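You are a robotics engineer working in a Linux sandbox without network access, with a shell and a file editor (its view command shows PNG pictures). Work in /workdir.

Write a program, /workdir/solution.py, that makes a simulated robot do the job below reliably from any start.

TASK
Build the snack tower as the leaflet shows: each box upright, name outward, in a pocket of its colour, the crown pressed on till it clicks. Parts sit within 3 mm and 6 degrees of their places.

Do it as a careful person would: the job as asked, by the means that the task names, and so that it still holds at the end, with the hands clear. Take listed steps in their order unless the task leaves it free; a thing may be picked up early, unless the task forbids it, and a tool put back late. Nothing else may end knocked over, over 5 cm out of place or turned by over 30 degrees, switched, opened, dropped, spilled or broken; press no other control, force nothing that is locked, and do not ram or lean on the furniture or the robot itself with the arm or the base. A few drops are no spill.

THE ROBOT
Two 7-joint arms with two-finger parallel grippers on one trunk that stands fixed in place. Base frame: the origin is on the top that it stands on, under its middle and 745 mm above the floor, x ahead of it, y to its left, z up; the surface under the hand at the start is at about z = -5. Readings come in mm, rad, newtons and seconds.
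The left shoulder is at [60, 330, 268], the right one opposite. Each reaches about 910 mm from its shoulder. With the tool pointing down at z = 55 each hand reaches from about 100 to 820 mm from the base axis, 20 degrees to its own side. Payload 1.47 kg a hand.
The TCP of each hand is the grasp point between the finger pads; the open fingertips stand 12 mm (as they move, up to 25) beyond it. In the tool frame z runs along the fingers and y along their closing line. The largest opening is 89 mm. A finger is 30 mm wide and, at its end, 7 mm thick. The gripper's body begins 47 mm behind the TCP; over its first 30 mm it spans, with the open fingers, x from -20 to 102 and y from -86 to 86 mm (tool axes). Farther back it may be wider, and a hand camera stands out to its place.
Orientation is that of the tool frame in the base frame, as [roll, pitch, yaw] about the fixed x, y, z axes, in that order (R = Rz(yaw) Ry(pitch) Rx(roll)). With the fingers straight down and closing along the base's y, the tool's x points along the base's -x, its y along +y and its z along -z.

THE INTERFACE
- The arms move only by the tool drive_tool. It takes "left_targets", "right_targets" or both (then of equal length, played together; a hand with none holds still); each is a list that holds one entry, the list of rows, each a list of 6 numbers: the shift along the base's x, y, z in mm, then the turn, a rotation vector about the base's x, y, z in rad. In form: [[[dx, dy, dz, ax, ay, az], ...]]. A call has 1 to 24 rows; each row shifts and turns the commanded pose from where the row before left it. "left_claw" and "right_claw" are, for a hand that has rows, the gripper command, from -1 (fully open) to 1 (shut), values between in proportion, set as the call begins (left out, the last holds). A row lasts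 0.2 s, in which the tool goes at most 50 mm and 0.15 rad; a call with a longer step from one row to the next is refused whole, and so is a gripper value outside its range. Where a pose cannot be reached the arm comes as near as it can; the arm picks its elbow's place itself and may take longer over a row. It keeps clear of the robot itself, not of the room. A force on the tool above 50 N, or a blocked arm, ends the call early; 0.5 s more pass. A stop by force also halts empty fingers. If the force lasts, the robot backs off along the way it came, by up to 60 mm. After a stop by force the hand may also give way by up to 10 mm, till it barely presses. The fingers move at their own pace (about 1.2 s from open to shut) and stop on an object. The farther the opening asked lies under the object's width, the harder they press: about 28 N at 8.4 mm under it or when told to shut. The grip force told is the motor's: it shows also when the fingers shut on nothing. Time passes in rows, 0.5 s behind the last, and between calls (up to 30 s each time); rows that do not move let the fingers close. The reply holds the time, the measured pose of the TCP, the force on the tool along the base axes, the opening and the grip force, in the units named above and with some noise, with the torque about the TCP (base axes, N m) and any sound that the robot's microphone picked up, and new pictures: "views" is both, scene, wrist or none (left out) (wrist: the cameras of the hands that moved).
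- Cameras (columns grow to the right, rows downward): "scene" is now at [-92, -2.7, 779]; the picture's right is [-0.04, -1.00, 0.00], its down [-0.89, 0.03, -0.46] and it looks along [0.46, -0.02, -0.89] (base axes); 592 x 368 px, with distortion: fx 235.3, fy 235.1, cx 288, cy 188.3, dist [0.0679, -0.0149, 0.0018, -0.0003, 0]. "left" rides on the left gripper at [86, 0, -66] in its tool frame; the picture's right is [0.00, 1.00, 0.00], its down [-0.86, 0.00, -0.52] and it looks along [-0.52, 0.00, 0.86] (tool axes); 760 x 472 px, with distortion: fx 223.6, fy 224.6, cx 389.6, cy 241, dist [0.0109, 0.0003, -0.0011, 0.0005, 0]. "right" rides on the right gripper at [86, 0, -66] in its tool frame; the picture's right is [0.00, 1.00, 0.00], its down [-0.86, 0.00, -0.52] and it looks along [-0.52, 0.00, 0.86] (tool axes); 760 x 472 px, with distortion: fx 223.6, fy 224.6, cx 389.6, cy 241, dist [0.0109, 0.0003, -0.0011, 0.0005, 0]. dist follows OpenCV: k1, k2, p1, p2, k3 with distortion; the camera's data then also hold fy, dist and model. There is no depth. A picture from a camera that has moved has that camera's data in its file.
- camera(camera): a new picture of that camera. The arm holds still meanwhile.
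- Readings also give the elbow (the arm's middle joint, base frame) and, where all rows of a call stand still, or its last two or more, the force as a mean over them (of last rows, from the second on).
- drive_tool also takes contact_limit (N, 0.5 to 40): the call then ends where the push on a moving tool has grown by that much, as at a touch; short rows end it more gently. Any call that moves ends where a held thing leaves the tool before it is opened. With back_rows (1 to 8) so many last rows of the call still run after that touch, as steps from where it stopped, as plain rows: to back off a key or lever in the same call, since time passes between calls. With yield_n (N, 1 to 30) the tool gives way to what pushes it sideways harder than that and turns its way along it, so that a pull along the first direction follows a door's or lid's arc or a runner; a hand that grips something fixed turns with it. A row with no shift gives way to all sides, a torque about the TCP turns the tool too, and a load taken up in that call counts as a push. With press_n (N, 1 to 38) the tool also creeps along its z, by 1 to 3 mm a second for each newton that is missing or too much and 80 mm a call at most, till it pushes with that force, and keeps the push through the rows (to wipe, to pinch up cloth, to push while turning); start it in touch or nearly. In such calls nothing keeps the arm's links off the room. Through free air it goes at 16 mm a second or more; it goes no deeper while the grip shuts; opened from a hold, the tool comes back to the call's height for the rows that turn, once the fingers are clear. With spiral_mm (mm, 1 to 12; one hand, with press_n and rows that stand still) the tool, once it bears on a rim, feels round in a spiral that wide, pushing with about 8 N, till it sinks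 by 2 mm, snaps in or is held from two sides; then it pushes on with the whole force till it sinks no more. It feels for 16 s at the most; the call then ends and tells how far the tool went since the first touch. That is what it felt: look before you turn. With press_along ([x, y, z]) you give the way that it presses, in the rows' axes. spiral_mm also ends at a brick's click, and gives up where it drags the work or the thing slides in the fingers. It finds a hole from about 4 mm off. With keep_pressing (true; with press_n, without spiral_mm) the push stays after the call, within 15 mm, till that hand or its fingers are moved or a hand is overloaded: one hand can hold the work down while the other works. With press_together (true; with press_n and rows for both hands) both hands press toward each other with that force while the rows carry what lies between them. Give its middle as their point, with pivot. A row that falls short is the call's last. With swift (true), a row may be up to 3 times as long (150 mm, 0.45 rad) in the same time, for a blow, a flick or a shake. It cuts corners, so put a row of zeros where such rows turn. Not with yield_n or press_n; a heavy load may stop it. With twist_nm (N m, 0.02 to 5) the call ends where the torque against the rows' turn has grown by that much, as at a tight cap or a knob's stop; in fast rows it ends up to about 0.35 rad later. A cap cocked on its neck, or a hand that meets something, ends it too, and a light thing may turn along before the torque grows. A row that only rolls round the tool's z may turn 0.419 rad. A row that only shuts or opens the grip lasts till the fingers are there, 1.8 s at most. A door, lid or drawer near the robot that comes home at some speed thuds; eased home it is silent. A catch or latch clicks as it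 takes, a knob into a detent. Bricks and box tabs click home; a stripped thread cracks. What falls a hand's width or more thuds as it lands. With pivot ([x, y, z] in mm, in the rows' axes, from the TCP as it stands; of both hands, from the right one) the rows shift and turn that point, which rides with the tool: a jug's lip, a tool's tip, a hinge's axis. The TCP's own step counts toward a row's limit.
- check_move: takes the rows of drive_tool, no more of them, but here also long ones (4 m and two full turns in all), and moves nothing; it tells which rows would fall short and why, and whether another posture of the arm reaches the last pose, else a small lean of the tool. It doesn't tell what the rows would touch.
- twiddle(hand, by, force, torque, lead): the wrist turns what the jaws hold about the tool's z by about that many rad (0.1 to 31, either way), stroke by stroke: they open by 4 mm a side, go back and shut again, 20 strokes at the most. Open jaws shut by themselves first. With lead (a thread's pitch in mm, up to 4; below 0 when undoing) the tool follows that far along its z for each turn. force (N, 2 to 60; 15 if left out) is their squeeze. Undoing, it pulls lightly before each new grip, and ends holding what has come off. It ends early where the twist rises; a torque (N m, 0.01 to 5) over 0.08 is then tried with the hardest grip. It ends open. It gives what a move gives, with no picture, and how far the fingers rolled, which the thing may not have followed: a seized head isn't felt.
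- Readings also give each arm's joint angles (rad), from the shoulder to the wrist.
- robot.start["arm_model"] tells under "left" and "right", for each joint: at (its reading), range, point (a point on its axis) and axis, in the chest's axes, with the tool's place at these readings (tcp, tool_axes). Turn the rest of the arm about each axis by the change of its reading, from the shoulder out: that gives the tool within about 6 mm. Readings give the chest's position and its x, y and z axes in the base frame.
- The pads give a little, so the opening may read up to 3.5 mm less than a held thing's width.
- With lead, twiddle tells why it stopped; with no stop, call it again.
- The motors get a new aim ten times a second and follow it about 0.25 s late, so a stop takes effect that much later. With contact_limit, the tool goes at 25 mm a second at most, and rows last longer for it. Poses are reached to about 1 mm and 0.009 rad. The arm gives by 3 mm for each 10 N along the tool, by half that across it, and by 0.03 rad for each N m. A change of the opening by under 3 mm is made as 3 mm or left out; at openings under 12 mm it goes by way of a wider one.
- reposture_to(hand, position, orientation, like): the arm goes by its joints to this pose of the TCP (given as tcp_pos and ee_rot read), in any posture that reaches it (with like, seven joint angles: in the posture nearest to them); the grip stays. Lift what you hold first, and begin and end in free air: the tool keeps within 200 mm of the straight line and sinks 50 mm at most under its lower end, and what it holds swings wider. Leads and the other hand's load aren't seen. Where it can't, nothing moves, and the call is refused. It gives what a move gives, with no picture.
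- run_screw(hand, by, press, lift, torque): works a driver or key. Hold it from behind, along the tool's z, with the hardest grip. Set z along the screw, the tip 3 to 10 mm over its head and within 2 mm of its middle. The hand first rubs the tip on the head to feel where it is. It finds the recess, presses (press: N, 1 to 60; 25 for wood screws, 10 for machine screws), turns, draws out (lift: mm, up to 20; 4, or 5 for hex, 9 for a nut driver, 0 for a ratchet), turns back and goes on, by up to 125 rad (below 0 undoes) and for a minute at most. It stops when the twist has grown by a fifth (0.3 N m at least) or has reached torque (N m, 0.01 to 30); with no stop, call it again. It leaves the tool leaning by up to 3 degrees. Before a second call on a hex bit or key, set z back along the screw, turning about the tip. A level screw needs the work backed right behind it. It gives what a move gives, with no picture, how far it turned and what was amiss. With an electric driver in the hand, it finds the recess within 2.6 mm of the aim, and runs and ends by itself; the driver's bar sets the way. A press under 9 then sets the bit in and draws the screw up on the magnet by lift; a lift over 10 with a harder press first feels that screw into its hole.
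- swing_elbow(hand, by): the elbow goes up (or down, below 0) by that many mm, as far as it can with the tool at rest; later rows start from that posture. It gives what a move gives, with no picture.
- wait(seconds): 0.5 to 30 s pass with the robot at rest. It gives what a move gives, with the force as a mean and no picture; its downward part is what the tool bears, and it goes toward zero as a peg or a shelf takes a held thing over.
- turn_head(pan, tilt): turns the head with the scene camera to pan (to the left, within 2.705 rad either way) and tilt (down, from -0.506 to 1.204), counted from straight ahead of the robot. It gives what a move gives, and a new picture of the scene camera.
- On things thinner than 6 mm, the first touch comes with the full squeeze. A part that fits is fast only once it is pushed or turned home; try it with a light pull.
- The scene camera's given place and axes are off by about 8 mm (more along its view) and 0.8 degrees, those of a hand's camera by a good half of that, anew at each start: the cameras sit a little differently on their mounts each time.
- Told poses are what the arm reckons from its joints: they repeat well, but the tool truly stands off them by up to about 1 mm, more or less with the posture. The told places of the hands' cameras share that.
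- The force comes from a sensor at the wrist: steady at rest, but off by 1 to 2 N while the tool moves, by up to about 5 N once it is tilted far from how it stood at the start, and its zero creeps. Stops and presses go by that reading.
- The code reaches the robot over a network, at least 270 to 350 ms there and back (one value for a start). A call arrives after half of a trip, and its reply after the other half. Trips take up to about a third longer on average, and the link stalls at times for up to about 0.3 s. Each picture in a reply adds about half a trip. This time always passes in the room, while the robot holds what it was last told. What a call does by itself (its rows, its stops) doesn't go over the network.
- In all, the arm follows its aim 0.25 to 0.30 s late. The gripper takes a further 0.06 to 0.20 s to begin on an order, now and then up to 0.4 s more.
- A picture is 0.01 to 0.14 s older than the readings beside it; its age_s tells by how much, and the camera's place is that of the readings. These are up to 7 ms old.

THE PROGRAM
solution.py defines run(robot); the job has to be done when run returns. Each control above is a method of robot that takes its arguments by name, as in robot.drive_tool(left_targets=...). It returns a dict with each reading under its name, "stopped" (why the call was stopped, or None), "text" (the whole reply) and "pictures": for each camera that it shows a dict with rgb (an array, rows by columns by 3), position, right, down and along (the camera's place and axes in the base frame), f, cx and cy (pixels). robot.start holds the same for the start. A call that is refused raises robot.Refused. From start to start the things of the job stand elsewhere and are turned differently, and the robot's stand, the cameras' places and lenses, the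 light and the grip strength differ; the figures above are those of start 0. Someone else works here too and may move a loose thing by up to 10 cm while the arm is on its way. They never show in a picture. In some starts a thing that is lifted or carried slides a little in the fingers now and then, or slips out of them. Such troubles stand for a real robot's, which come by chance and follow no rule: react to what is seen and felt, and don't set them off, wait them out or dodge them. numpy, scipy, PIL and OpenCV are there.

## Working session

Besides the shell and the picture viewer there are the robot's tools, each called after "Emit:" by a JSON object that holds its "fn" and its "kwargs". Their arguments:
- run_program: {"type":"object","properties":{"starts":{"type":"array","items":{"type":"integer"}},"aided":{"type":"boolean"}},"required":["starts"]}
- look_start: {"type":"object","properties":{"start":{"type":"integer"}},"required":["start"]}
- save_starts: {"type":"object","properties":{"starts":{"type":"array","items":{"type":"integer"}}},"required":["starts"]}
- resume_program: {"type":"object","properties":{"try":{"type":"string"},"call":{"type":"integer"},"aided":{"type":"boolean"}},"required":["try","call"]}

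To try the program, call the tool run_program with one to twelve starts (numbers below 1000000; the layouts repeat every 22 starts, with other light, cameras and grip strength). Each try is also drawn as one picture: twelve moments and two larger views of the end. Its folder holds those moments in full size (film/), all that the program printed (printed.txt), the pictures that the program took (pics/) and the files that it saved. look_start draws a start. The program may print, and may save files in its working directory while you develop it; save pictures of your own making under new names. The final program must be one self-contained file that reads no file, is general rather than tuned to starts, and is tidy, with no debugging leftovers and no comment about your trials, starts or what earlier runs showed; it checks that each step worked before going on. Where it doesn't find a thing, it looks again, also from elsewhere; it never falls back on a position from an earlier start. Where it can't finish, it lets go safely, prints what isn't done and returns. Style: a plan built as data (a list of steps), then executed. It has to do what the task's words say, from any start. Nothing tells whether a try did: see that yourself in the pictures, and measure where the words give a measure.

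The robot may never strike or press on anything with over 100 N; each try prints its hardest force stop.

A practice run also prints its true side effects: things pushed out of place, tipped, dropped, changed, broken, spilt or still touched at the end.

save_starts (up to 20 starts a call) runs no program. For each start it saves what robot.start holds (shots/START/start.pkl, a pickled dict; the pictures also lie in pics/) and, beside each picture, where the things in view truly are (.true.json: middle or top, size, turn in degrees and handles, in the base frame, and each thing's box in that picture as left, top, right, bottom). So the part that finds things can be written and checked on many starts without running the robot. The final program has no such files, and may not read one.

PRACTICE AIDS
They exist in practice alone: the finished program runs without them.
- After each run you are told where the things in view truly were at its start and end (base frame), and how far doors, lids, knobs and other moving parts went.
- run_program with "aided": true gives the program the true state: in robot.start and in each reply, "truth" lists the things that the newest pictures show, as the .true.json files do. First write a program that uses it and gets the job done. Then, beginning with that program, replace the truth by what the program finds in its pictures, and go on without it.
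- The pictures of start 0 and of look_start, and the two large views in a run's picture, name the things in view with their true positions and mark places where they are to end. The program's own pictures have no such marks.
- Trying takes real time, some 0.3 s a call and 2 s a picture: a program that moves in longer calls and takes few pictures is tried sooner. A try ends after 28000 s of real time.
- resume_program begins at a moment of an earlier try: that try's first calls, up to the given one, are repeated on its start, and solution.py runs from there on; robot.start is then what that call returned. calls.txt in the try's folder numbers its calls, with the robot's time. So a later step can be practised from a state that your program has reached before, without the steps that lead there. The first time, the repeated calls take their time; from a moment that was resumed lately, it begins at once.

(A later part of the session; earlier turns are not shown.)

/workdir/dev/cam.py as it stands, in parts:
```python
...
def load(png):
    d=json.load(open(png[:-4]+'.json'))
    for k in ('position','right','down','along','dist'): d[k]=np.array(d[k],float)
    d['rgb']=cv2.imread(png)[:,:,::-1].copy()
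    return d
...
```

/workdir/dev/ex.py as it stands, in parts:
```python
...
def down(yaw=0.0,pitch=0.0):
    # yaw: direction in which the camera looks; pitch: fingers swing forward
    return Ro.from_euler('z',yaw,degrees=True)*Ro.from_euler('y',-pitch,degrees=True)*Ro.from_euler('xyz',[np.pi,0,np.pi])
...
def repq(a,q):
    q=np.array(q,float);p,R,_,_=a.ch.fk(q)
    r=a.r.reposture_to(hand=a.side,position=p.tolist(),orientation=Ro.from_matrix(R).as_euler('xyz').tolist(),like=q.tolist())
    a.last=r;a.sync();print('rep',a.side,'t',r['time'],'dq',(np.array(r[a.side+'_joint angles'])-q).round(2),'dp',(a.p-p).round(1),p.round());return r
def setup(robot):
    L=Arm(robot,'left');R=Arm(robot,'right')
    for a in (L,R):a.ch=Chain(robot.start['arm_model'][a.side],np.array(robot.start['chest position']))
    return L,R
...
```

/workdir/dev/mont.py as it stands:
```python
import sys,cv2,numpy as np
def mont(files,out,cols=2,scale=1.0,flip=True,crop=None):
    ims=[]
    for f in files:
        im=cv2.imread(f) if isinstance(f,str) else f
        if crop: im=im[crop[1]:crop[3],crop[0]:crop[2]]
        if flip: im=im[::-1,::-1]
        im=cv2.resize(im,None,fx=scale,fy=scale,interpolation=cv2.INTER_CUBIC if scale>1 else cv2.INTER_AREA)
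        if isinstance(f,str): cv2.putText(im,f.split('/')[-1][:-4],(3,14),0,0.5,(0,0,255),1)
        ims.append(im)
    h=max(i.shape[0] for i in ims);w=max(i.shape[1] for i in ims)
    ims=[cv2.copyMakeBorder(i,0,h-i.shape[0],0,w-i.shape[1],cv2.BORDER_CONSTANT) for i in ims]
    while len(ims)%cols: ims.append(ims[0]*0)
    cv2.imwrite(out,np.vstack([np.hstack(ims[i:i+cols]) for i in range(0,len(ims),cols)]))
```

View /tmp/a.png

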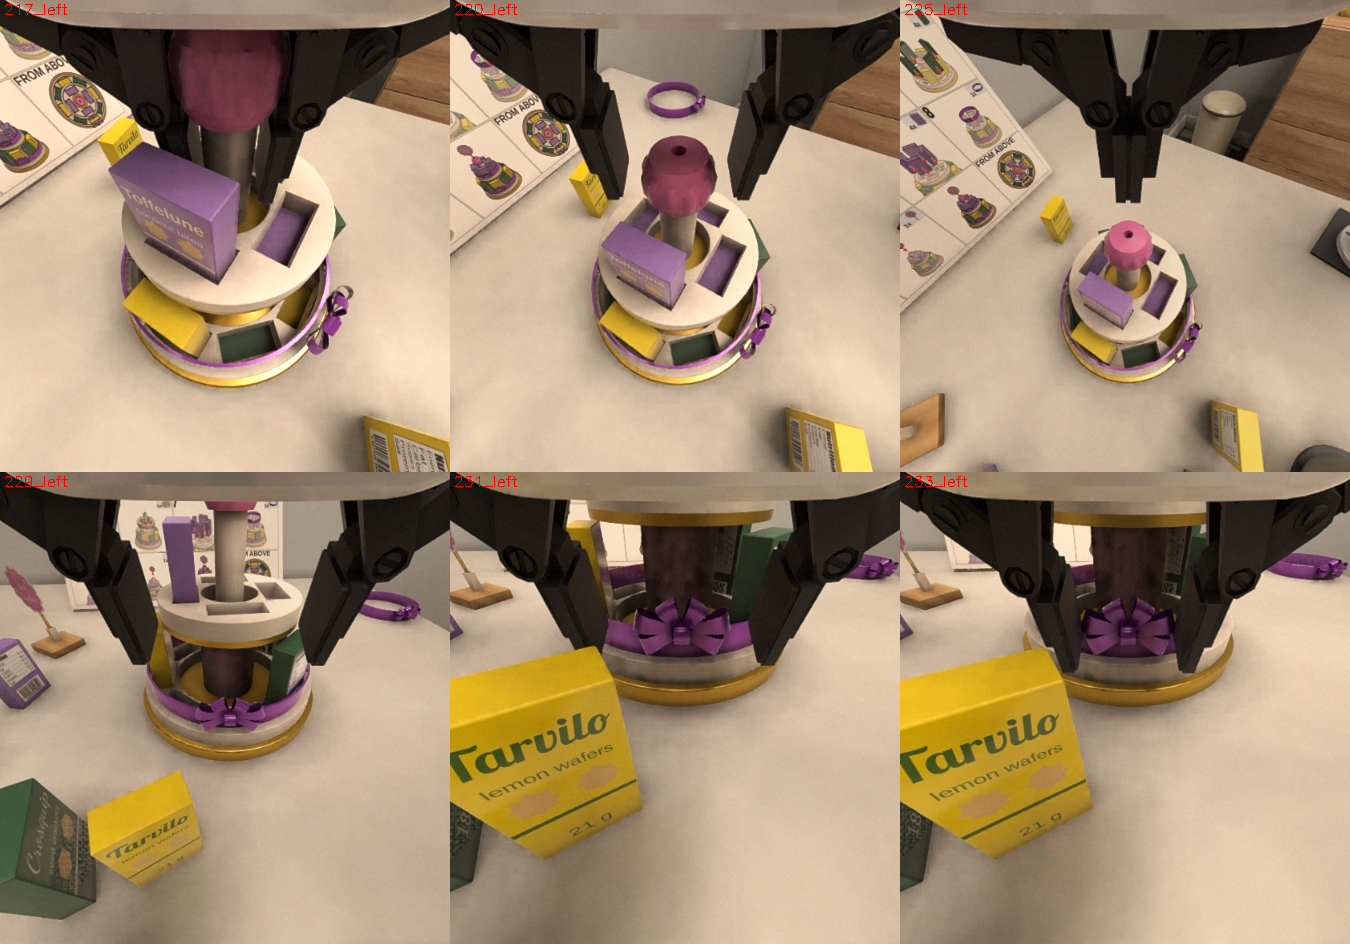

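```bash
cd /workdir
mkdir -p src; cat > dev/ik0.py <<'EOF'
def turn(axis, angle):
    angle = np.asarray(angle, float)
    i, j = (axis + 1) % 3, (axis + 2) % 3
    m = np.zeros(angle.shape + (3, 3))
    m[..., axis, axis] = 1
    m[..., i, i] = m[..., j, j] = np.cos(angle)
    m[..., j, i] = np.sin(angle)
    m[..., i, j] = -m[..., j, i]
    return m
UPPER, FORE, WRIST = np.array([52.5, 0, 293]), np.array([-77.5, 0, 342.5]), np.array([-76, 0, 246.8])
def ik(side,p,R):
    S=np.array([60,330 if side=='left' else -330,268.])
    q7=np.linspace(-2.9,2.9,333)
    R6=R@turn(2,np.pi-q7);d=p-R6@WRIST-S
    a,b=np.linalg.norm(UPPER),np.linalg.norm(FORE)
    with np.errstate(invalid='ignore'):
        q4=np.arccos(((d*d).sum(1)-a*a-b*b)/(2*a*b))+np.arctan2(UPPER[0],UPPER[2])-np.arctan2(FORE[0],FORE[2])
        d4=turn(1,-q4)@UPPER+FORE;d6=np.einsum('nji,nj->ni',R6,d)
        q5=np.arcsin(-d6[:,1]/d4[:,0])
    q6=np.arctan2(d4[:,0]*np.cos(q5),d4[:,2])-np.arctan2(d6[:,0],d6[:,2]);q6=(q6+np.pi)%(2*np.pi)-np.pi
    R3=R6@turn(1,-q6)@turn(2,-q5)@turn(1,-q4)
    s=np.where(R3[:,2,0]>0,-1,1)
    q=np.c_[np.arctan2(s*R3[:,1,2],s*R3[:,0,2]),s*np.arccos(R3[:,2,2]),np.arctan2(s*R3[:,2,1],-s*R3[:,2,0]),q4,q5,q6,q7]
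    c=q[:,2]**2+q[:,4]**2-(R3@UPPER)[:,2]/100
    q=q[np.nanargmin(c)]
    return q*([-1,1,-1,1,-1,1,-1] if side=='left' else 1)
EOF
cat dev/ex.py dev/ik0.py > solution.py; cat >> solution.py <<'EOF'
def run(robot):
    L,R=setup(robot);log=[]
    def keep(r,sides,tag):
        for s in sides:log.append(dict(tag=tag,side=s,pic=r['pictures'][s],reply={k:v for k,v in r.items() if k not in('pictures','text')}))
    keep(robot.start,('left','right'),'start')
    plan=[((330,-130,140),(400,330,180)),((450,-330,180),(330,130,-140)),((270,-610,150),(430,40,-70)),((450,-480,20),(400,200,25))]
    for pr,pl in plan:
        order=[(L,pl),(R,pr)] if pr[1]>-200 else [(R,pr),(L,pl)]
        rows={}
        for a,(x,y,w) in order:
            repq(a,ik(a.side,np.array([x,y,320.]),down(w).as_matrix()))
            rows[a.side+'_targets']=[[[*map(float,a.R.apply([0,20,0])),0,0,0]]*2+[[0]*6]]
        keep(robot.drive_tool(left_targets=[[[0]*6]],right_targets=[[[0]*6]],views='wrist'),('left','right'),'a')
        keep(robot.drive_tool(**rows,views='wrist'),('left','right'),'b')
    pickle.dump(log,open('log.pkl','wb'))
    print(' '*3000)
EOF
df -h /workdir | tail -1
```

```text
/dev/vda        252G  1.7G   80G   3% /
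```

Emit:
{"fn": "run_program", "kwargs": {"starts": [7], "aided": true}}

```text
start 7: the program ran to its end; ended at 44 s after 16 calls; force stops 0; side effects: none; picture: runs/010_start7/film.png
truly, at the start (base frame, mm): tower base middle [225.0, -392.0, 8.0], turned -102.0 degrees; tower drum middle [404.0, -271.0, 41.0], turned -134.0 degrees; upper tier middle [387.0, -548.0, 34.0], turned -108.0 degrees; wafer snack box middle [41.0, -250.0, 31.0], turned -172.0 degrees; cracker snack box middle [497.0, -58.0, 31.0], turned 51.0 degrees; wafer snack box middle [440.0, -161.0, 31.0], turned -116.0 degrees; cracker snack box middle [403.0, -355.0, 31.0], turned 83.0 degrees; wafer snack box middle [402.0, -437.0, 31.0], turned 43.0 degrees; cracker snack box middle [505.0, -125.0, 31.0], turned 86.0 degrees; wafer snack box middle [254.0, -74.0, 31.0], turned 170.0 degrees; cracker snack box middle [124.0, -235.0, 31.0], turned -60.0 degrees; coconut snack box middle [306.0, -270.0, 24.0], turned 173.0 degrees; coconut snack box middle [234.0, -228.0, 24.0], turned -103.0 degrees; coconut snack box middle [270.0, -126.0, 24.0], turned -131.0 degrees; coconut snack box middle [172.0, -102.0, 24.0], turned 82.0 degrees; small ribbon hoop middle [348.0, -720.0, 8.0], turned -74.0 degrees
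truly, at the end (base frame, mm): tower base middle [225.0, -392.0, 8.0], turned -102.0 degrees; tower drum middle [404.0, -271.0, 41.0], turned -134.0 degrees; upper tier middle [387.0, -548.0, 34.0], turned -108.0 degrees; wafer snack box middle [41.0, -250.0, 31.0], turned -172.0 degrees; cracker snack box middle [497.0, -58.0, 31.0], turned 51.0 degrees; wafer snack box middle [440.0, -161.0, 31.0], turned -116.0 degrees; cracker snack box middle [403.0, -355.0, 31.0], turned 83.0 degrees; wafer snack box middle [402.0, -437.0, 31.0], turned 43.0 degrees; cracker snack box middle [505.0, -125.0, 31.0], turned 86.0 degrees; wafer snack box middle [254.0, -74.0, 31.0], turned 170.0 degrees; cracker snack box middle [124.0, -235.0, 31.0], turned -60.0 degrees; coconut snack box middle [306.0, -270.0, 24.0], turned 173.0 degrees; coconut snack box middle [234.0, -228.0, 24.0], turned -103.0 degrees; coconut snack box middle [270.0, -126.0, 24.0], turned -131.0 degrees; coconut snack box middle [172.0, -102.0, 24.0], turned 82.0 degrees; large ribbon hoop middle [92.0, -612.0, 12.0], turned -111.0 degrees
```

```bash
cd /workdir/dev; head -20 ../runs/010_start7/printed.txt | cut -c1-150; python3 -c "
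from mont import mont
import pickle
log=pickle.load(open('../runs/010_start7/log.pkl','rb'))
mont([l['pic']['rgb'][:,:,::-1] for l in log if l['tag']=='a'],'/tmp/a.png',3,scale=.8)
"
```

```text
rep left t 3.5 dq [ 0. -0. -0.  0. -0. -0.  0.] dp [0.1 0.  0.1] [400. 330. 320.]
rep right t 8.9 dq [-0.02  0.    0.02 -0.    0.01  0.   -0.01] dp [ 0.2 -0.1 -0.1] [ 330. -130.  320.]
rep right t 14.6 dq [ 0.  0. -0.  0. -0.  0.  0.] dp [-0.  -0.2  0.1] [ 450. -330.  320.]
rep left t 17.1 dq [-0.03  0.    0.03 -0.    0.01  0.   -0.01] dp [-0.3 -0.4  0.2] [330. 130. 320.]
rep right t 23.1 dq [ 0.03  0.   -0.03 -0.   -0.01  0.    0.01] dp [-0.1  0.2  0.1] [ 270. -610.  320.]
rep left t 25.5 dq [-0.06  0.    0.06 -0.   -0.    0.    0.  ] dp [-0.1 -0.4 -0.2] [430.  40. 320.]
rep right t 33.8 dq [-0.04  0.    0.04 -0.    0.01  0.   -0.01] dp [0.7 0.2 0.2] [ 450. -480.  320.]
rep left t 40.3 dq [ 0.04 -0.   -0.03  0.   -0.01 -0.    0.01] dp [ 0.4 -0.  -0.2] [400. 200. 320.]
                                                                                                                                                      
```

View /tmp/a.png

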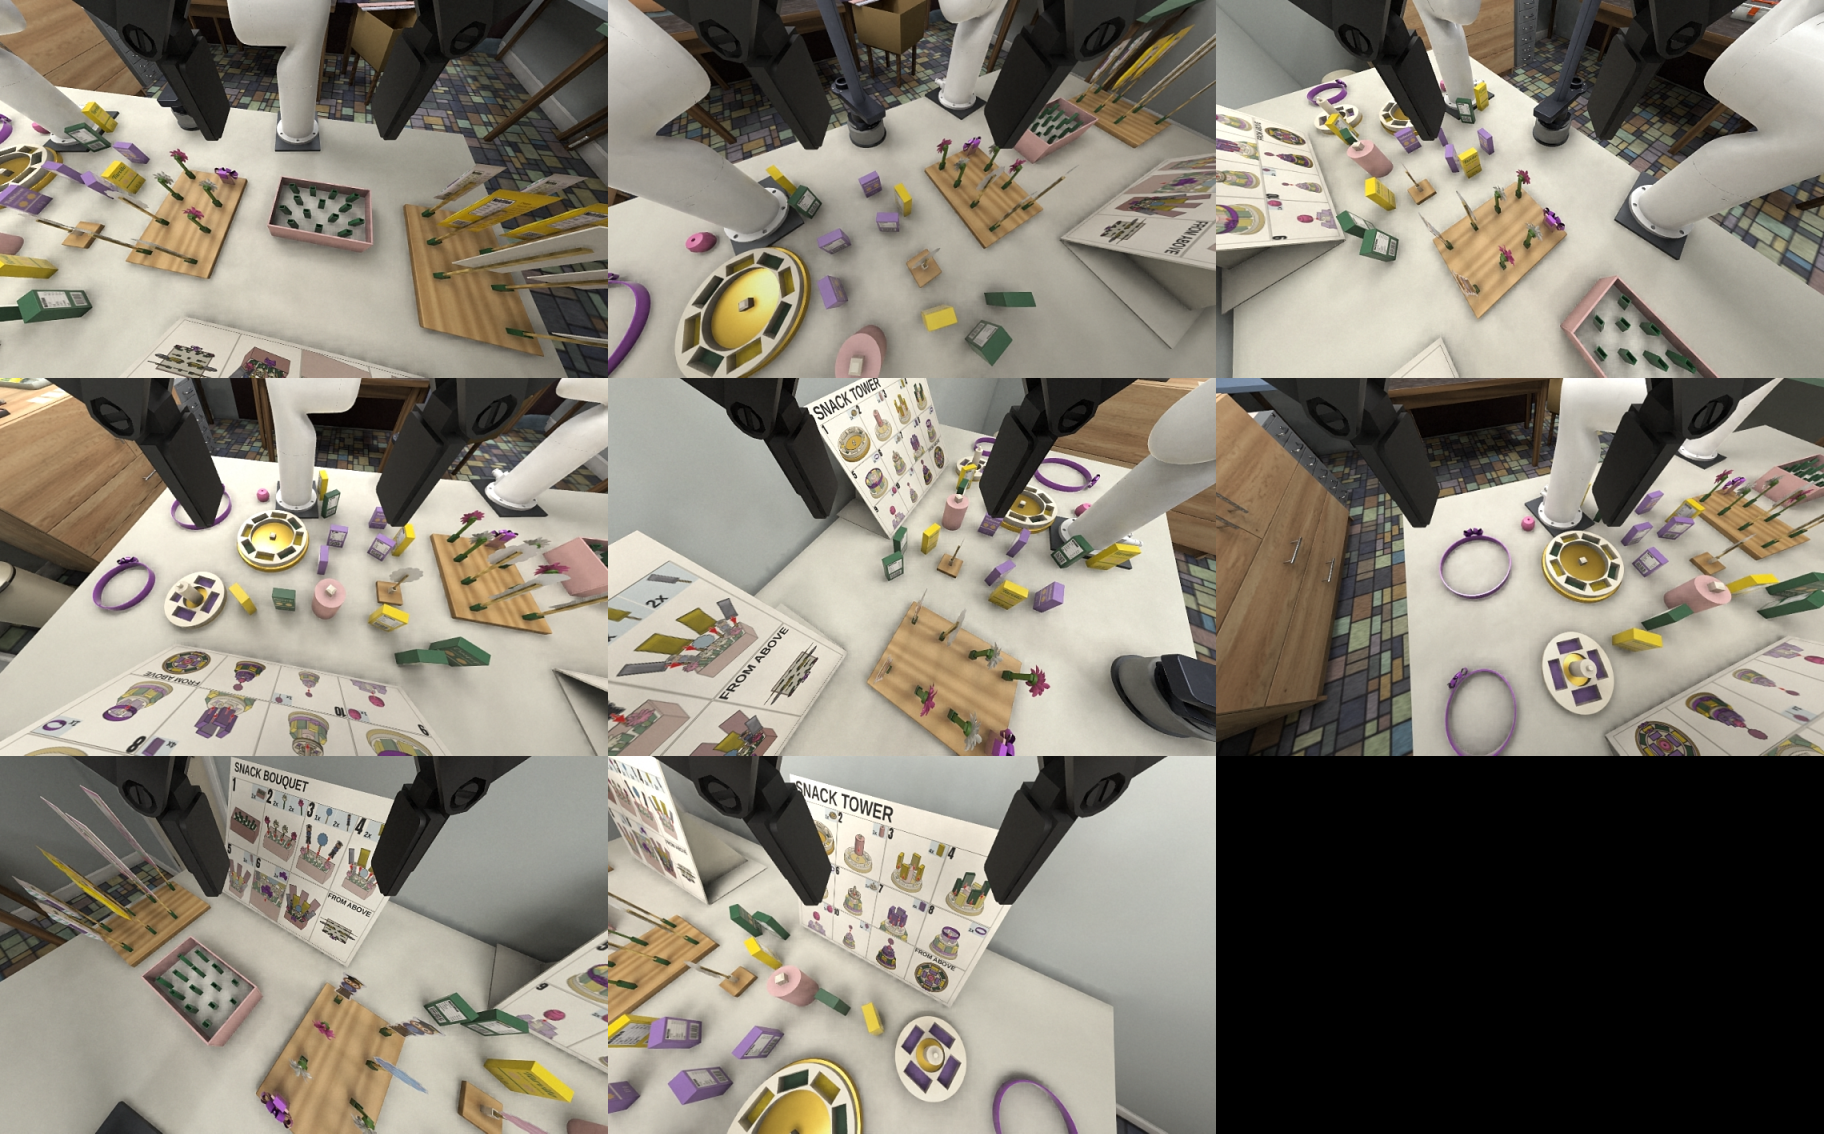

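Emit:
{"fn": "run_program", "kwargs": {"starts": [0,1,2,3,4,5,6,8,9,10,11], "aided": true}}

```text
start 0: the program ran to its end; ended at 42 s after 16 calls; force stops 0; side effects: none; picture: runs/011_start0/film.png
truly, at the start (base frame, mm): tower base middle [293.0, 7.0, 10.0], turned -77.0 degrees; tower drum middle [428.0, 194.0, 43.0], turned 77.0 degrees; upper tier middle [506.0, -117.0, 36.0], turned -77.0 degrees; wafer snack box middle [213.0, 163.0, 33.0], turned -170.0 degrees; cracker snack box middle [269.0, 173.0, 33.0], turned 111.0 degrees; wafer snack box middle [126.0, 27.0, 33.0], turned -55.0 degrees; cracker snack box middle [169.0, 228.0, 33.0], turned 25.0 degrees; wafer snack box middle [179.0, 298.0, 33.0], turned -112.0 degrees; cracker snack box middle [369.0, 402.0, 33.0], turned 99.0 degrees; wafer snack box middle [459.0, 1.0, 33.0], turned -64.0 degrees; cracker snack box middle [110.0, 81.0, 33.0], turned 32.0 degrees; coconut snack box middle [69.0, 198.0, 26.0], turned -138.0 degrees; coconut snack box middle [253.0, 347.0, 26.0], turned -79.0 degrees; coconut snack box middle [424.0, 342.0, 26.0], turned -135.0 degrees; coconut snack box middle [256.0, 233.0, 26.0], turned 179.0 degrees; large ribbon hoop middle [336.0, -205.0, 14.0], turned -77.0 degrees
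truly, at the end (base frame, mm): tower base middle [293.0, 7.0, 10.0], turned -77.0 degrees; tower drum middle [428.0, 194.0, 43.0], turned 77.0 degrees; upper tier middle [506.0, -117.0, 36.0], turned -77.0 degrees; wafer snack box middle [213.0, 163.0, 33.0], turned -170.0 degrees; cracker snack box middle [269.0, 173.0, 33.0], turned 111.0 degrees; wafer snack box middle [126.0, 27.0, 33.0], turned -55.0 degrees; cracker snack box middle [169.0, 228.0, 33.0], turned 25.0 degrees; wafer snack box middle [179.0, 298.0, 33.0], turned -112.0 degrees; cracker snack box middle [369.0, 402.0, 33.0], turned 99.0 degrees; wafer snack box middle [459.0, 1.0, 33.0], turned -64.0 degrees; cracker snack box middle [110.0, 81.0, 33.0], turned 32.0 degrees; coconut snack box middle [69.0, 198.0, 26.0], turned -138.0 degrees; coconut snack box middle [253.0, 347.0, 26.0], turned -79.0 degrees; coconut snack box middle [424.0, 342.0, 26.0], turned -135.0 degrees; coconut snack box middle [256.0, 233.0, 26.0], turned 179.0 degrees; large ribbon hoop middle [336.0, -205.0, 14.0], turned -77.0 degrees

start 1: the program ran to its end; ended at 41 s after 16 calls; force stops 0; side effects: none; picture: runs/011_start1/film.png
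truly, at the start (base frame, mm): tower base middle [321.0, -371.0, 9.0], turned -89.0 degrees; tower drum middle [500.0, 43.0, 41.0], turned 19.0 degrees; upper tier middle [507.0, -568.0, 35.0], turned -83.0 degrees; wafer snack box middle [374.0, -224.0, 31.0], turned 47.0 degrees; cracker snack box middle [283.0, -79.0, 31.0], turned 32.0 degrees; wafer snack box middle [333.0, -146.0, 31.0], turned 179.0 degrees; cracker snack box middle [312.0, -201.0, 31.0], turned -24.0 degrees; wafer snack box middle [485.0, -248.0, 31.0], turned -102.0 degrees; cracker snack box middle [193.0, -134.0, 31.0], turned -124.0 degrees; wafer snack box middle [551.0, -365.0, 31.0], turned 1.0 degrees; cracker snack box middle [500.0, -33.0, 31.0], turned 175.0 degrees; coconut snack box middle [270.0, -19.0, 25.0], turned 118.0 degrees; coconut snack box middle [225.0, -241.0, 25.0], turned -22.0 degrees; coconut snack box middle [457.0, -184.0, 25.0], turned 46.0 degrees; coconut snack box middle [368.0, -91.0, 25.0], turned -135.0 degrees; large ribbon hoop middle [157.0, -613.0, 13.0], turned 109.0 degrees
truly, at the end (base frame, mm): tower base middle [321.0, -371.0, 9.0], turned -89.0 degrees; tower drum middle [500.0, 43.0, 41.0], turned 19.0 degrees; upper tier middle [507.0, -568.0, 35.0], turned -83.0 degrees; wafer snack box middle [374.0, -224.0, 31.0], turned 47.0 degrees; cracker snack box middle [283.0, -79.0, 31.0], turned 32.0 degrees; wafer snack box middle [333.0, -146.0, 31.0], turned 179.0 degrees; cracker snack box middle [312.0, -201.0, 31.0], turned -24.0 degrees; wafer snack box middle [485.0, -248.0, 31.0], turned -102.0 degrees; cracker snack box middle [193.0, -134.0, 31.0], turned -124.0 degrees; wafer snack box middle [551.0, -365.0, 31.0], turned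 1.0 degrees; cracker snack box middle [500.0, -33.0, 31.0], turned 175.0 degrees; coconut snack box middle [270.0, -19.0, 25.0], turned 118.0 degrees; coconut snack box middle [225.0, -241.0, 25.0], turned -22.0 degrees; coconut snack box middle [457.0, -184.0, 25.0], turned 46.0 degrees; coconut snack box middle [368.0, -91.0, 25.0], turned -135.0 degrees; small ribbon hoop middle [458.0, -716.0, 8.0], turned -91.0 degrees

start 2: the program ran to its end; ended at 40 s after 16 calls; force stops 0; side effects: none; picture: runs/011_start2/film.png
truly, at the start (base frame, mm): tower base middle [390.0, -300.0, 10.0], turned 108.0 degrees; tower drum middle [352.0, 26.0, 42.0], turned -148.0 degrees; upper tier middle [504.0, -502.0, 36.0], turned -109.0 degrees; wafer snack box middle [310.0, -139.0, 32.0], turned -44.0 degrees; cracker snack box middle [184.0, -266.0, 32.0], turned 57.0 degrees; wafer snack box middle [497.0, -137.0, 32.0], turned -12.0 degrees; cracker snack box middle [187.0, -170.0, 32.0], turned -164.0 degrees; wafer snack box middle [274.0, -83.0, 32.0], turned 108.0 degrees; cracker snack box middle [513.0, -28.0, 32.0], turned 68.0 degrees; wafer snack box middle [559.0, -247.0, 32.0], turned 51.0 degrees; cracker snack box middle [123.0, 2.0, 32.0], turned -18.0 degrees; coconut snack box middle [200.0, -35.0, 26.0], turned 146.0 degrees; coconut snack box middle [522.0, 51.0, 26.0], turned 144.0 degrees; coconut snack box middle [364.0, -99.0, 26.0], turned -128.0 degrees; coconut snack box middle [549.0, -164.0, 26.0], turned -81.0 degrees; large ribbon hoop middle [157.0, -530.0, 14.0], turned 125.0 degrees
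truly, at the end (base frame, mm): tower base middle [390.0, -300.0, 10.0], turned 108.0 degrees; tower drum middle [352.0, 26.0, 42.0], turned -148.0 degrees; upper tier middle [504.0, -502.0, 36.0], turned -109.0 degrees; wafer snack box middle [310.0, -139.0, 32.0], turned -44.0 degrees; cracker snack box middle [184.0, -266.0, 32.0], turned 57.0 degrees; wafer snack box middle [497.0, -137.0, 32.0], turned -12.0 degrees; cracker snack box middle [187.0, -170.0, 32.0], turned -164.0 degrees; wafer snack box middle [274.0, -83.0, 32.0], turned 108.0 degrees; cracker snack box middle [513.0, -28.0, 32.0], turned 68.0 degrees; wafer snack box middle [559.0, -247.0, 32.0], turned 51.0 degrees; cracker snack box middle [123.0, 2.0, 32.0], turned -18.0 degrees; coconut snack box middle [200.0, -35.0, 26.0], turned 146.0 degrees; coconut snack box middle [522.0, 51.0, 26.0], turned 144.0 degrees; coconut snack box middle [364.0, -99.0, 26.0], turned -128.0 degrees; coconut snack box middle [549.0, -164.0, 26.0], turned -81.0 degrees; small ribbon hoop middle [569.0, -654.0, 9.0], turned -86.0 degrees

start 3: the program ran to its end; ended at 44 s after 16 calls; force stops 0; side effects: none; picture: runs/011_start3/film.png
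truly, at the start (base frame, mm): tower base middle [273.0, -114.0, 6.0], turned -100.0 degrees; tower drum middle [448.0, -119.0, 38.0], turned -143.0 degrees; upper tier middle [486.0, -310.0, 31.0], turned -90.0 degrees; wafer snack box middle [346.0, 82.0, 28.0], turned -92.0 degrees; cracker snack box middle [236.0, 95.0, 28.0], turned 113.0 degrees; wafer snack box middle [277.0, 162.0, 28.0], turned -61.0 degrees; cracker snack box middle [492.0, 213.0, 28.0], turned 101.0 degrees; wafer snack box middle [345.0, 169.0, 28.0], turned -45.0 degrees; cracker snack box middle [294.0, 34.0, 28.0], turned -31.0 degrees; wafer snack box middle [411.0, -194.0, 28.0], turned -90.0 degrees; cracker snack box middle [479.0, -5.0, 28.0], turned 58.0 degrees; coconut snack box middle [315.0, 263.0, 21.0], turned -154.0 degrees; coconut snack box middle [179.0, 131.0, 21.0], turned 164.0 degrees; coconut snack box middle [242.0, 263.0, 21.0], turned 30.0 degrees; coconut snack box middle [431.0, 197.0, 21.0], turned -99.0 degrees; large ribbon hoop middle [260.0, -328.0, 9.0], turned -93.0 degrees
truly, at the end (base frame, mm): tower base middle [273.0, -114.0, 6.0], turned -100.0 degrees; tower drum middle [448.0, -119.0, 38.0], turned -143.0 degrees; upper tier middle [486.0, -310.0, 31.0], turned -90.0 degrees; wafer snack box middle [346.0, 82.0, 28.0], turned -92.0 degrees; cracker snack box middle [236.0, 95.0, 28.0], turned 113.0 degrees; wafer snack box middle [277.0, 162.0, 28.0], turned -61.0 degrees; cracker snack box middle [492.0, 213.0, 28.0], turned 101.0 degrees; wafer snack box middle [345.0, 169.0, 28.0], turned -45.0 degrees; cracker snack box middle [294.0, 34.0, 28.0], turned -31.0 degrees; wafer snack box middle [411.0, -194.0, 28.0], turned -90.0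 degrees; cracker snack box middle [479.0, -5.0, 28.0], turned 58.0 degrees; coconut snack box middle [315.0, 263.0, 21.0], turned -154.0 degrees; coconut snack box middle [179.0, 131.0, 21.0], turned 164.0 degrees; coconut snack box middle [242.0, 263.0, 21.0], turned 30.0 degrees; coconut snack box middle [431.0, 197.0, 21.0], turned -99.0 degrees; large ribbon hoop middle [260.0, -328.0, 9.0], turned -93.0 degrees

start 4: the program ran to its end; ended at 40 s after 16 calls; force stops 0; side effects: none; picture: runs/011_start4/film.png
truly, at the start (base frame, mm): tower base middle [304.0, -349.0, 11.0], turned -92.0 degrees; tower drum middle [480.0, -218.0, 43.0], turned -1.0 degrees; upper tier middle [541.0, -512.0, 36.0], turned -84.0 degrees; wafer snack box middle [464.0, -374.0, 33.0], turned 6.0 degrees; cracker snack box middle [117.0, -107.0, 33.0], turned 71.0 degrees; wafer snack box middle [483.0, -37.0, 33.0], turned 9.0 degrees; cracker snack box middle [181.0, -156.0, 33.0], turned 0.0 degrees; wafer snack box middle [519.0, -340.0, 33.0], turned 111.0 degrees; cracker snack box middle [126.0, -215.0, 33.0], turned 65.0 degrees; wafer snack box middle [68.0, -58.0, 33.0], turned 109.0 degrees; cracker snack box middle [251.0, -224.0, 33.0], turned -171.0 degrees; coconut snack box middle [445.0, -136.0, 26.0], turned -69.0 degrees; coconut snack box middle [34.0, -236.0, 26.0], turned 40.0 degrees; coconut snack box middle [386.0, -221.0, 26.0], turned -16.0 degrees; coconut snack box middle [323.0, -18.0, 26.0], turned -147.0 degrees; large ribbon hoop middle [281.0, -554.0, 14.0], turned -94.0 degrees
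truly, at the end (base frame, mm): tower base middle [304.0, -349.0, 11.0], turned -92.0 degrees; tower drum middle [480.0, -218.0, 43.0], turned -1.0 degrees; upper tier middle [541.0, -512.0, 36.0], turned -84.0 degrees; wafer snack box middle [464.0, -374.0, 33.0], turned 6.0 degrees; cracker snack box middle [117.0, -107.0, 33.0], turned 71.0 degrees; wafer snack box middle [483.0, -37.0, 33.0], turned 9.0 degrees; cracker snack box middle [181.0, -156.0, 33.0], turned 0.0 degrees; wafer snack box middle [519.0, -340.0, 33.0], turned 111.0 degrees; cracker snack box middle [126.0, -215.0, 33.0], turned 65.0 degrees; wafer snack box middle [68.0, -58.0, 33.0], turned 109.0 degrees; cracker snack box middle [251.0, -224.0, 33.0], turned -171.0 degrees; coconut snack box middle [445.0, -136.0, 26.0], turned -69.0 degrees; coconut snack box middle [34.0, -236.0, 26.0], turned 40.0 degrees; coconut snack box middle [386.0, -221.0, 26.0], turned -16.0 degrees; coconut snack box middle [323.0, -18.0, 26.0], turned -147.0 degrees; large ribbon hoop middle [281.0, -554.0, 14.0], turned -94.0 degrees

start 5: the program ran to its end; ended at 40 s after 16 calls; force stops 0; side effects: none; picture: runs/011_start5/film.png
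truly, at the start (base frame, mm): tower base middle [326.0, -403.0, 7.0], turned 5.0 degrees; tower drum middle [466.0, -353.0, 39.0], turned 178.0 degrees; upper tier middle [541.0, -558.0, 33.0], turned -84.0 degrees; cracker snack box middle [544.0, -44.0, 29.0], turned -35.0 degrees; wafer snack box middle [532.0, -290.0, 29.0], turned -31.0 degrees; cracker snack box middle [154.0, -67.0, 29.0], turned 129.0 degrees; wafer snack box middle [332.0, -87.0, 29.0], turned 76.0 degrees; cracker snack box middle [168.0, -244.0, 29.0], turned 127.0 degrees; wafer snack box middle [274.0, -80.0, 29.0], turned 26.0 degrees; cracker snack box middle [471.0, -193.0, 29.0], turned 15.0 degrees; coconut snack box middle [285.0, -256.0, 23.0], turned 114.0 degrees; coconut snack box middle [382.0, -203.0, 23.0], turned 46.0 degrees; coconut snack box middle [471.0, -258.0, 23.0], turned 97.0 degrees; coconut snack box middle [112.0, -169.0, 23.0], turned -45.0 degrees; large ribbon hoop middle [314.0, -610.0, 11.0], turned -82.0 degrees; small ribbon hoop middle [526.0, -707.0, 6.0], turned -78.0 degrees
truly, at the end (base frame, mm): tower base middle [326.0, -403.0, 7.0], turned 5.0 degrees; tower drum middle [466.0, -353.0, 39.0], turned 178.0 degrees; upper tier middle [541.0, -558.0, 33.0], turned -84.0 degrees; cracker snack box middle [544.0, -44.0, 29.0], turned -35.0 degrees; wafer snack box middle [532.0, -290.0, 29.0], turned -31.0 degrees; cracker snack box middle [154.0, -67.0, 29.0], turned 129.0 degrees; wafer snack box middle [332.0, -87.0, 29.0], turned 76.0 degrees; cracker snack box middle [168.0, -244.0, 29.0], turned 127.0 degrees; wafer snack box middle [274.0, -80.0, 29.0], turned 26.0 degrees; cracker snack box middle [471.0, -193.0, 29.0], turned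 15.0 degrees; coconut snack box middle [285.0, -256.0, 23.0], turned 114.0 degrees; coconut snack box middle [382.0, -203.0, 23.0], turned 46.0 degrees; coconut snack box middle [471.0, -258.0, 23.0], turned 97.0 degrees; coconut snack box middle [112.0, -169.0, 23.0], turned -45.0 degrees; large ribbon hoop middle [314.0, -610.0, 11.0], turned -82.0 degrees; small ribbon hoop middle [526.0, -707.0, 6.0], turned -78.0 degrees

start 6: the program ran to its end; ended at 45 s after 16 calls; force stops 0; side effects: none; picture: runs/011_start6/film.png
truly, at the start (base frame, mm): tower base middle [326.0, -225.0, 14.0], turned -85.0 degrees; tower drum middle [426.0, -63.0, 47.0], turned 81.0 degrees; upper tier middle [383.0, -398.0, 40.0], turned -175.0 degrees; wafer snack box middle [189.0, -174.0, 36.0], turned 164.0 degrees; cracker snack box middle [474.0, 122.0, 36.0], turned 84.0 degrees; wafer snack box middle [181.0, -232.0, 36.0], turned 16.0 degrees; cracker snack box middle [490.0, -300.0, 36.0], turned 59.0 degrees; wafer snack box middle [113.0, -175.0, 36.0], turned 45.0 degrees; cracker snack box middle [342.0, -73.0, 36.0], turned 26.0 degrees; wafer snack box middle [250.0, -49.0, 36.0], turned 36.0 degrees; cracker snack box middle [472.0, -217.0, 36.0], turned 27.0 degrees; coconut snack box middle [110.0, -16.0, 30.0], turned 167.0 degrees; coconut snack box middle [206.0, 72.0, 30.0], turned 48.0 degrees; coconut snack box middle [367.0, 118.0, 30.0], turned -179.0 degrees; coconut snack box middle [333.0, 2.0, 30.0], turned -134.0 degrees; large ribbon hoop middle [212.0, -446.0, 18.0], turned 3.0 degrees
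truly, at the end (base frame, mm): tower base middle [326.0, -225.0, 14.0], turned -85.0 degrees; tower drum middle [426.0, -63.0, 47.0], turned 81.0 degrees; upper tier middle [383.0, -398.0, 40.0], turned -175.0 degrees; wafer snack box middle [189.0, -174.0, 36.0], turned 164.0 degrees; cracker snack box middle [474.0, 122.0, 36.0], turned 84.0 degrees; wafer snack box middle [181.0, -232.0, 36.0], turned 16.0 degrees; cracker snack box middle [490.0, -300.0, 36.0], turned 59.0 degrees; wafer snack box middle [113.0, -175.0, 36.0], turned 45.0 degrees; cracker snack box middle [342.0, -73.0, 36.0], turned 26.0 degrees; wafer snack box middle [250.0, -49.0, 36.0], turned 36.0 degrees; cracker snack box middle [472.0, -217.0, 36.0], turned 27.0 degrees; coconut snack box middle [110.0, -16.0, 30.0], turned 167.0 degrees; coconut snack box middle [206.0, 72.0, 30.0], turned 48.0 degrees; coconut snack box middle [367.0, 118.0, 30.0], turned -179.0 degrees; coconut snack box middle [333.0, 2.0, 30.0], turned -134.0 degrees; large ribbon hoop middle [212.0, -446.0, 18.0], turned 3.0 degrees

start 8: the program ran to its end; ended at 41 s after 16 calls; force stops 0; side effects: none; picture: runs/011_start8/film.png
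truly, at the start (base frame, mm): tower base middle [273.0, -227.0, 14.0], turned -102.0 degrees; tower drum middle [421.0, 80.0, 46.0], turned 52.0 degrees; upper tier middle [430.0, -446.0, 40.0], turned -99.0 degrees; wafer snack box middle [142.0, -58.0, 36.0], turned 124.0 degrees; cracker snack box middle [495.0, 105.0, 36.0], turned -106.0 degrees; wafer snack box middle [153.0, -128.0, 36.0], turned 107.0 degrees; cracker snack box middle [125.0, 14.0, 36.0], turned -173.0 degrees; wafer snack box middle [431.0, -312.0, 36.0], turned -148.0 degrees; cracker snack box middle [412.0, -201.0, 36.0], turned 60.0 degrees; wafer snack box middle [423.0, -33.0, 36.0], turned 53.0 degrees; cracker snack box middle [220.0, -77.0, 36.0], turned 37.0 degrees; coconut snack box middle [265.0, 9.0, 30.0], turned 67.0 degrees; coconut snack box middle [219.0, 42.0, 30.0], turned 55.0 degrees; coconut snack box middle [416.0, -108.0, 30.0], turned 43.0 degrees; coconut snack box middle [202.0, 186.0, 30.0], turned -127.0 degrees; large ribbon hoop middle [209.0, -453.0, 18.0], turned -98.0 degrees
truly, at the end (base frame, mm): tower base middle [273.0, -227.0, 14.0], turned -102.0 degrees; tower drum middle [421.0, 80.0, 46.0], turned 52.0 degrees; upper tier middle [430.0, -446.0, 40.0], turned -99.0 degrees; wafer snack box middle [142.0, -58.0, 36.0], turned 124.0 degrees; cracker snack box middle [495.0, 105.0, 36.0], turned -106.0 degrees; wafer snack box middle [153.0, -128.0, 36.0], turned 107.0 degrees; cracker snack box middle [125.0, 14.0, 36.0], turned -173.0 degrees; wafer snack box middle [431.0, -312.0, 36.0], turned -148.0 degrees; cracker snack box middle [412.0, -201.0, 36.0], turned 60.0 degrees; wafer snack box middle [423.0, -33.0, 36.0], turned 53.0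 degrees; cracker snack box middle [220.0, -77.0, 36.0], turned 37.0 degrees; coconut snack box middle [265.0, 9.0, 30.0], turned 67.0 degrees; coconut snack box middle [219.0, 42.0, 30.0], turned 55.0 degrees; coconut snack box middle [416.0, -108.0, 30.0], turned 43.0 degrees; coconut snack box middle [202.0, 186.0, 30.0], turned -127.0 degrees; large ribbon hoop middle [209.0, -453.0, 18.0], turned -98.0 degrees

start 9: the program ran to its end; ended at 41 s after 16 calls; force stops 0; side effects: none; picture: runs/011_start9/film.png
truly, at the start (base frame, mm): tower base middle [267.0, -334.0, 9.0], turned -5.0 degrees; tower drum middle [462.0, -349.0, 42.0], turned -175.0 degrees; upper tier middle [445.0, -539.0, 35.0], turned -94.0 degrees; wafer snack box middle [373.0, -39.0, 32.0], turned 138.0 degrees; cracker snack box middle [465.0, -119.0, 32.0], turned -31.0 degrees; wafer snack box middle [289.0, -34.0, 32.0], turned -9.0 degrees; cracker snack box middle [138.0, 18.0, 32.0], turned 153.0 degrees; wafer snack box middle [261.0, -86.0, 32.0], turned 107.0 degrees; cracker snack box middle [150.0, -157.0, 32.0], turned 55.0 degrees; wafer snack box middle [487.0, -189.0, 32.0], turned 166.0 degrees; cracker snack box middle [458.0, -56.0, 32.0], turned -114.0 degrees; coconut snack box middle [135.0, -222.0, 25.0], turned -125.0 degrees; coconut snack box middle [295.0, 30.0, 25.0], turned 44.0 degrees; coconut snack box middle [68.0, -109.0, 25.0], turned -132.0 degrees; coconut snack box middle [483.0, -266.0, 25.0], turned -6.0 degrees; large ribbon hoop middle [48.0, -520.0, 13.0], turned 179.0 degrees
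truly, at the end (base frame, mm): tower base middle [267.0, -334.0, 9.0], turned -5.0 degrees; tower drum middle [462.0, -349.0, 42.0], turned -175.0 degrees; upper tier middle [445.0, -539.0, 35.0], turned -94.0 degrees; wafer snack box middle [373.0, -39.0, 32.0], turned 138.0 degrees; cracker snack box middle [465.0, -119.0, 32.0], turned -31.0 degrees; wafer snack box middle [289.0, -34.0, 32.0], turned -9.0 degrees; cracker snack box middle [138.0, 18.0, 32.0], turned 153.0 degrees; wafer snack box middle [261.0, -86.0, 32.0], turned 107.0 degrees; cracker snack box middle [150.0, -157.0, 32.0], turned 55.0 degrees; wafer snack box middle [487.0, -189.0, 32.0], turned 166.0 degrees; cracker snack box middle [458.0, -56.0, 32.0], turned -114.0 degrees; coconut snack box middle [135.0, -222.0, 25.0], turned -125.0 degrees; coconut snack box middle [295.0, 30.0, 25.0], turned 44.0 degrees; coconut snack box middle [68.0, -109.0, 25.0], turned -132.0 degrees; coconut snack box middle [483.0, -266.0, 25.0], turned -6.0 degrees; large ribbon hoop middle [48.0, -520.0, 13.0], turned 179.0 degrees

start 10: the program ran to its end; ended at 42 s after 16 calls; force stops 0; side effects: none; picture: runs/011_start10/film.png
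truly, at the start (base frame, mm): tower base middle [232.0, -294.0, 14.0], turned -106.0 degrees; tower drum middle [429.0, -232.0, 47.0], turned -109.0 degrees; upper tier middle [313.0, -536.0, 40.0], turned 75.0 degrees; wafer snack box middle [297.0, -76.0, 36.0], turned 11.0 degrees; cracker snack box middle [238.0, -116.0, 36.0], turned -164.0 degrees; wafer snack box middle [10.0, -236.0, 36.0], turned 85.0 degrees; cracker snack box middle [293.0, -172.0, 36.0], turned -127.0 degrees; wafer snack box middle [156.0, -25.0, 36.0], turned 177.0 degrees; cracker snack box middle [145.0, -91.0, 36.0], turned 50.0 degrees; wafer snack box middle [281.0, 14.0, 36.0], turned 10.0 degrees; cracker snack box middle [409.0, -310.0, 36.0], turned 109.0 degrees; coconut snack box middle [135.0, 64.0, 30.0], turned -131.0 degrees; coconut snack box middle [56.0, -168.0, 30.0], turned -9.0 degrees; coconut snack box middle [353.0, -181.0, 30.0], turned -160.0 degrees; coconut snack box middle [440.0, -130.0, 30.0], turned -44.0 degrees; large ribbon hoop middle [98.0, -497.0, 18.0], turned -104.0 degrees
truly, at the end (base frame, mm): tower base middle [232.0, -294.0, 14.0], turned -106.0 degrees; tower drum middle [429.0, -232.0, 47.0], turned -109.0 degrees; upper tier middle [313.0, -536.0, 40.0], turned 75.0 degrees; wafer snack box middle [297.0, -76.0, 36.0], turned 11.0 degrees; cracker snack box middle [238.0, -116.0, 36.0], turned -164.0 degrees; wafer snack box middle [10.0, -236.0, 36.0], turned 85.0 degrees; cracker snack box middle [293.0, -172.0, 36.0], turned -127.0 degrees; wafer snack box middle [156.0, -25.0, 36.0], turned 177.0 degrees; cracker snack box middle [145.0, -91.0, 36.0], turned 50.0 degrees; wafer snack box middle [281.0, 14.0, 36.0], turned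 10.0 degrees; cracker snack box middle [409.0, -310.0, 36.0], turned 109.0 degrees; coconut snack box middle [135.0, 64.0, 30.0], turned -131.0 degrees; coconut snack box middle [56.0, -168.0, 30.0], turned -9.0 degrees; coconut snack box middle [353.0, -181.0, 30.0], turned -160.0 degrees; coconut snack box middle [440.0, -130.0, 30.0], turned -44.0 degrees; large ribbon hoop middle [98.0, -497.0, 18.0], turned -104.0 degrees

start 11: the program ran to its end; ended at 45 s after 16 calls; force stops 0; side effects: none; picture: runs/011_start11/film.png
truly, at the start (base frame, mm): tower base middle [334.0, -9.0, 14.0], turned -79.0 degrees; tower drum middle [274.0, 124.0, 46.0], turned 104.0 degrees; upper tier middle [525.0, -149.0, 39.0], turned -76.0 degrees; wafer snack box middle [300.0, 213.0, 36.0], turned -39.0 degrees; cracker snack box middle [66.0, 110.0, 36.0], turned 37.0 degrees; wafer snack box middle [345.0, 351.0, 36.0], turned -156.0 degrees; cracker snack box middle [203.0, -95.0, 36.0], turned 101.0 degrees; wafer snack box middle [515.0, 29.0, 36.0], turned 69.0 degrees; cracker snack box middle [161.0, 10.0, 36.0], turned -88.0 degrees; wafer snack box middle [303.0, 283.0, 36.0], turned 35.0 degrees; cracker snack box middle [382.0, 443.0, 36.0], turned 123.0 degrees; coconut snack box middle [225.0, 241.0, 29.0], turned 16.0 degrees; coconut snack box middle [365.0, 139.0, 29.0], turned -65.0 degrees; coconut snack box middle [228.0, 369.0, 29.0], turned 34.0 degrees; coconut snack box middle [249.0, 193.0, 29.0], turned 115.0 degrees; large ribbon hoop middle [337.0, -221.0, 17.0], turned -83.0 degrees
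truly, at the end (base frame, mm): tower base middle [334.0, -9.0, 14.0], turned -79.0 degrees; tower drum middle [274.0, 124.0, 46.0], turned 104.0 degrees; upper tier middle [525.0, -149.0, 39.0], turned -76.0 degrees; wafer snack box middle [300.0, 213.0, 36.0], turned -39.0 degrees; cracker snack box middle [66.0, 110.0, 36.0], turned 37.0 degrees; wafer snack box middle [345.0, 351.0, 36.0], turned -156.0 degrees; cracker snack box middle [203.0, -95.0, 36.0], turned 101.0 degrees; wafer snack box middle [515.0, 29.0, 36.0], turned 69.0 degrees; cracker snack box middle [161.0, 10.0, 36.0], turned -88.0 degrees; wafer snack box middle [303.0, 283.0, 36.0], turned 35.0 degrees; cracker snack box middle [382.0, 443.0, 36.0], turned 123.0 degrees; coconut snack box middle [225.0, 241.0, 29.0], turned 16.0 degrees; coconut snack box middle [365.0, 139.0, 29.0], turned -65.0 degrees; coconut snack box middle [228.0, 369.0, 29.0], turned 34.0 degrees; coconut snack box middle [249.0, 193.0, 29.0], turned 115.0 degrees; large ribbon hoop middle [337.0, -221.0, 17.0], turned -83.0 degrees
```

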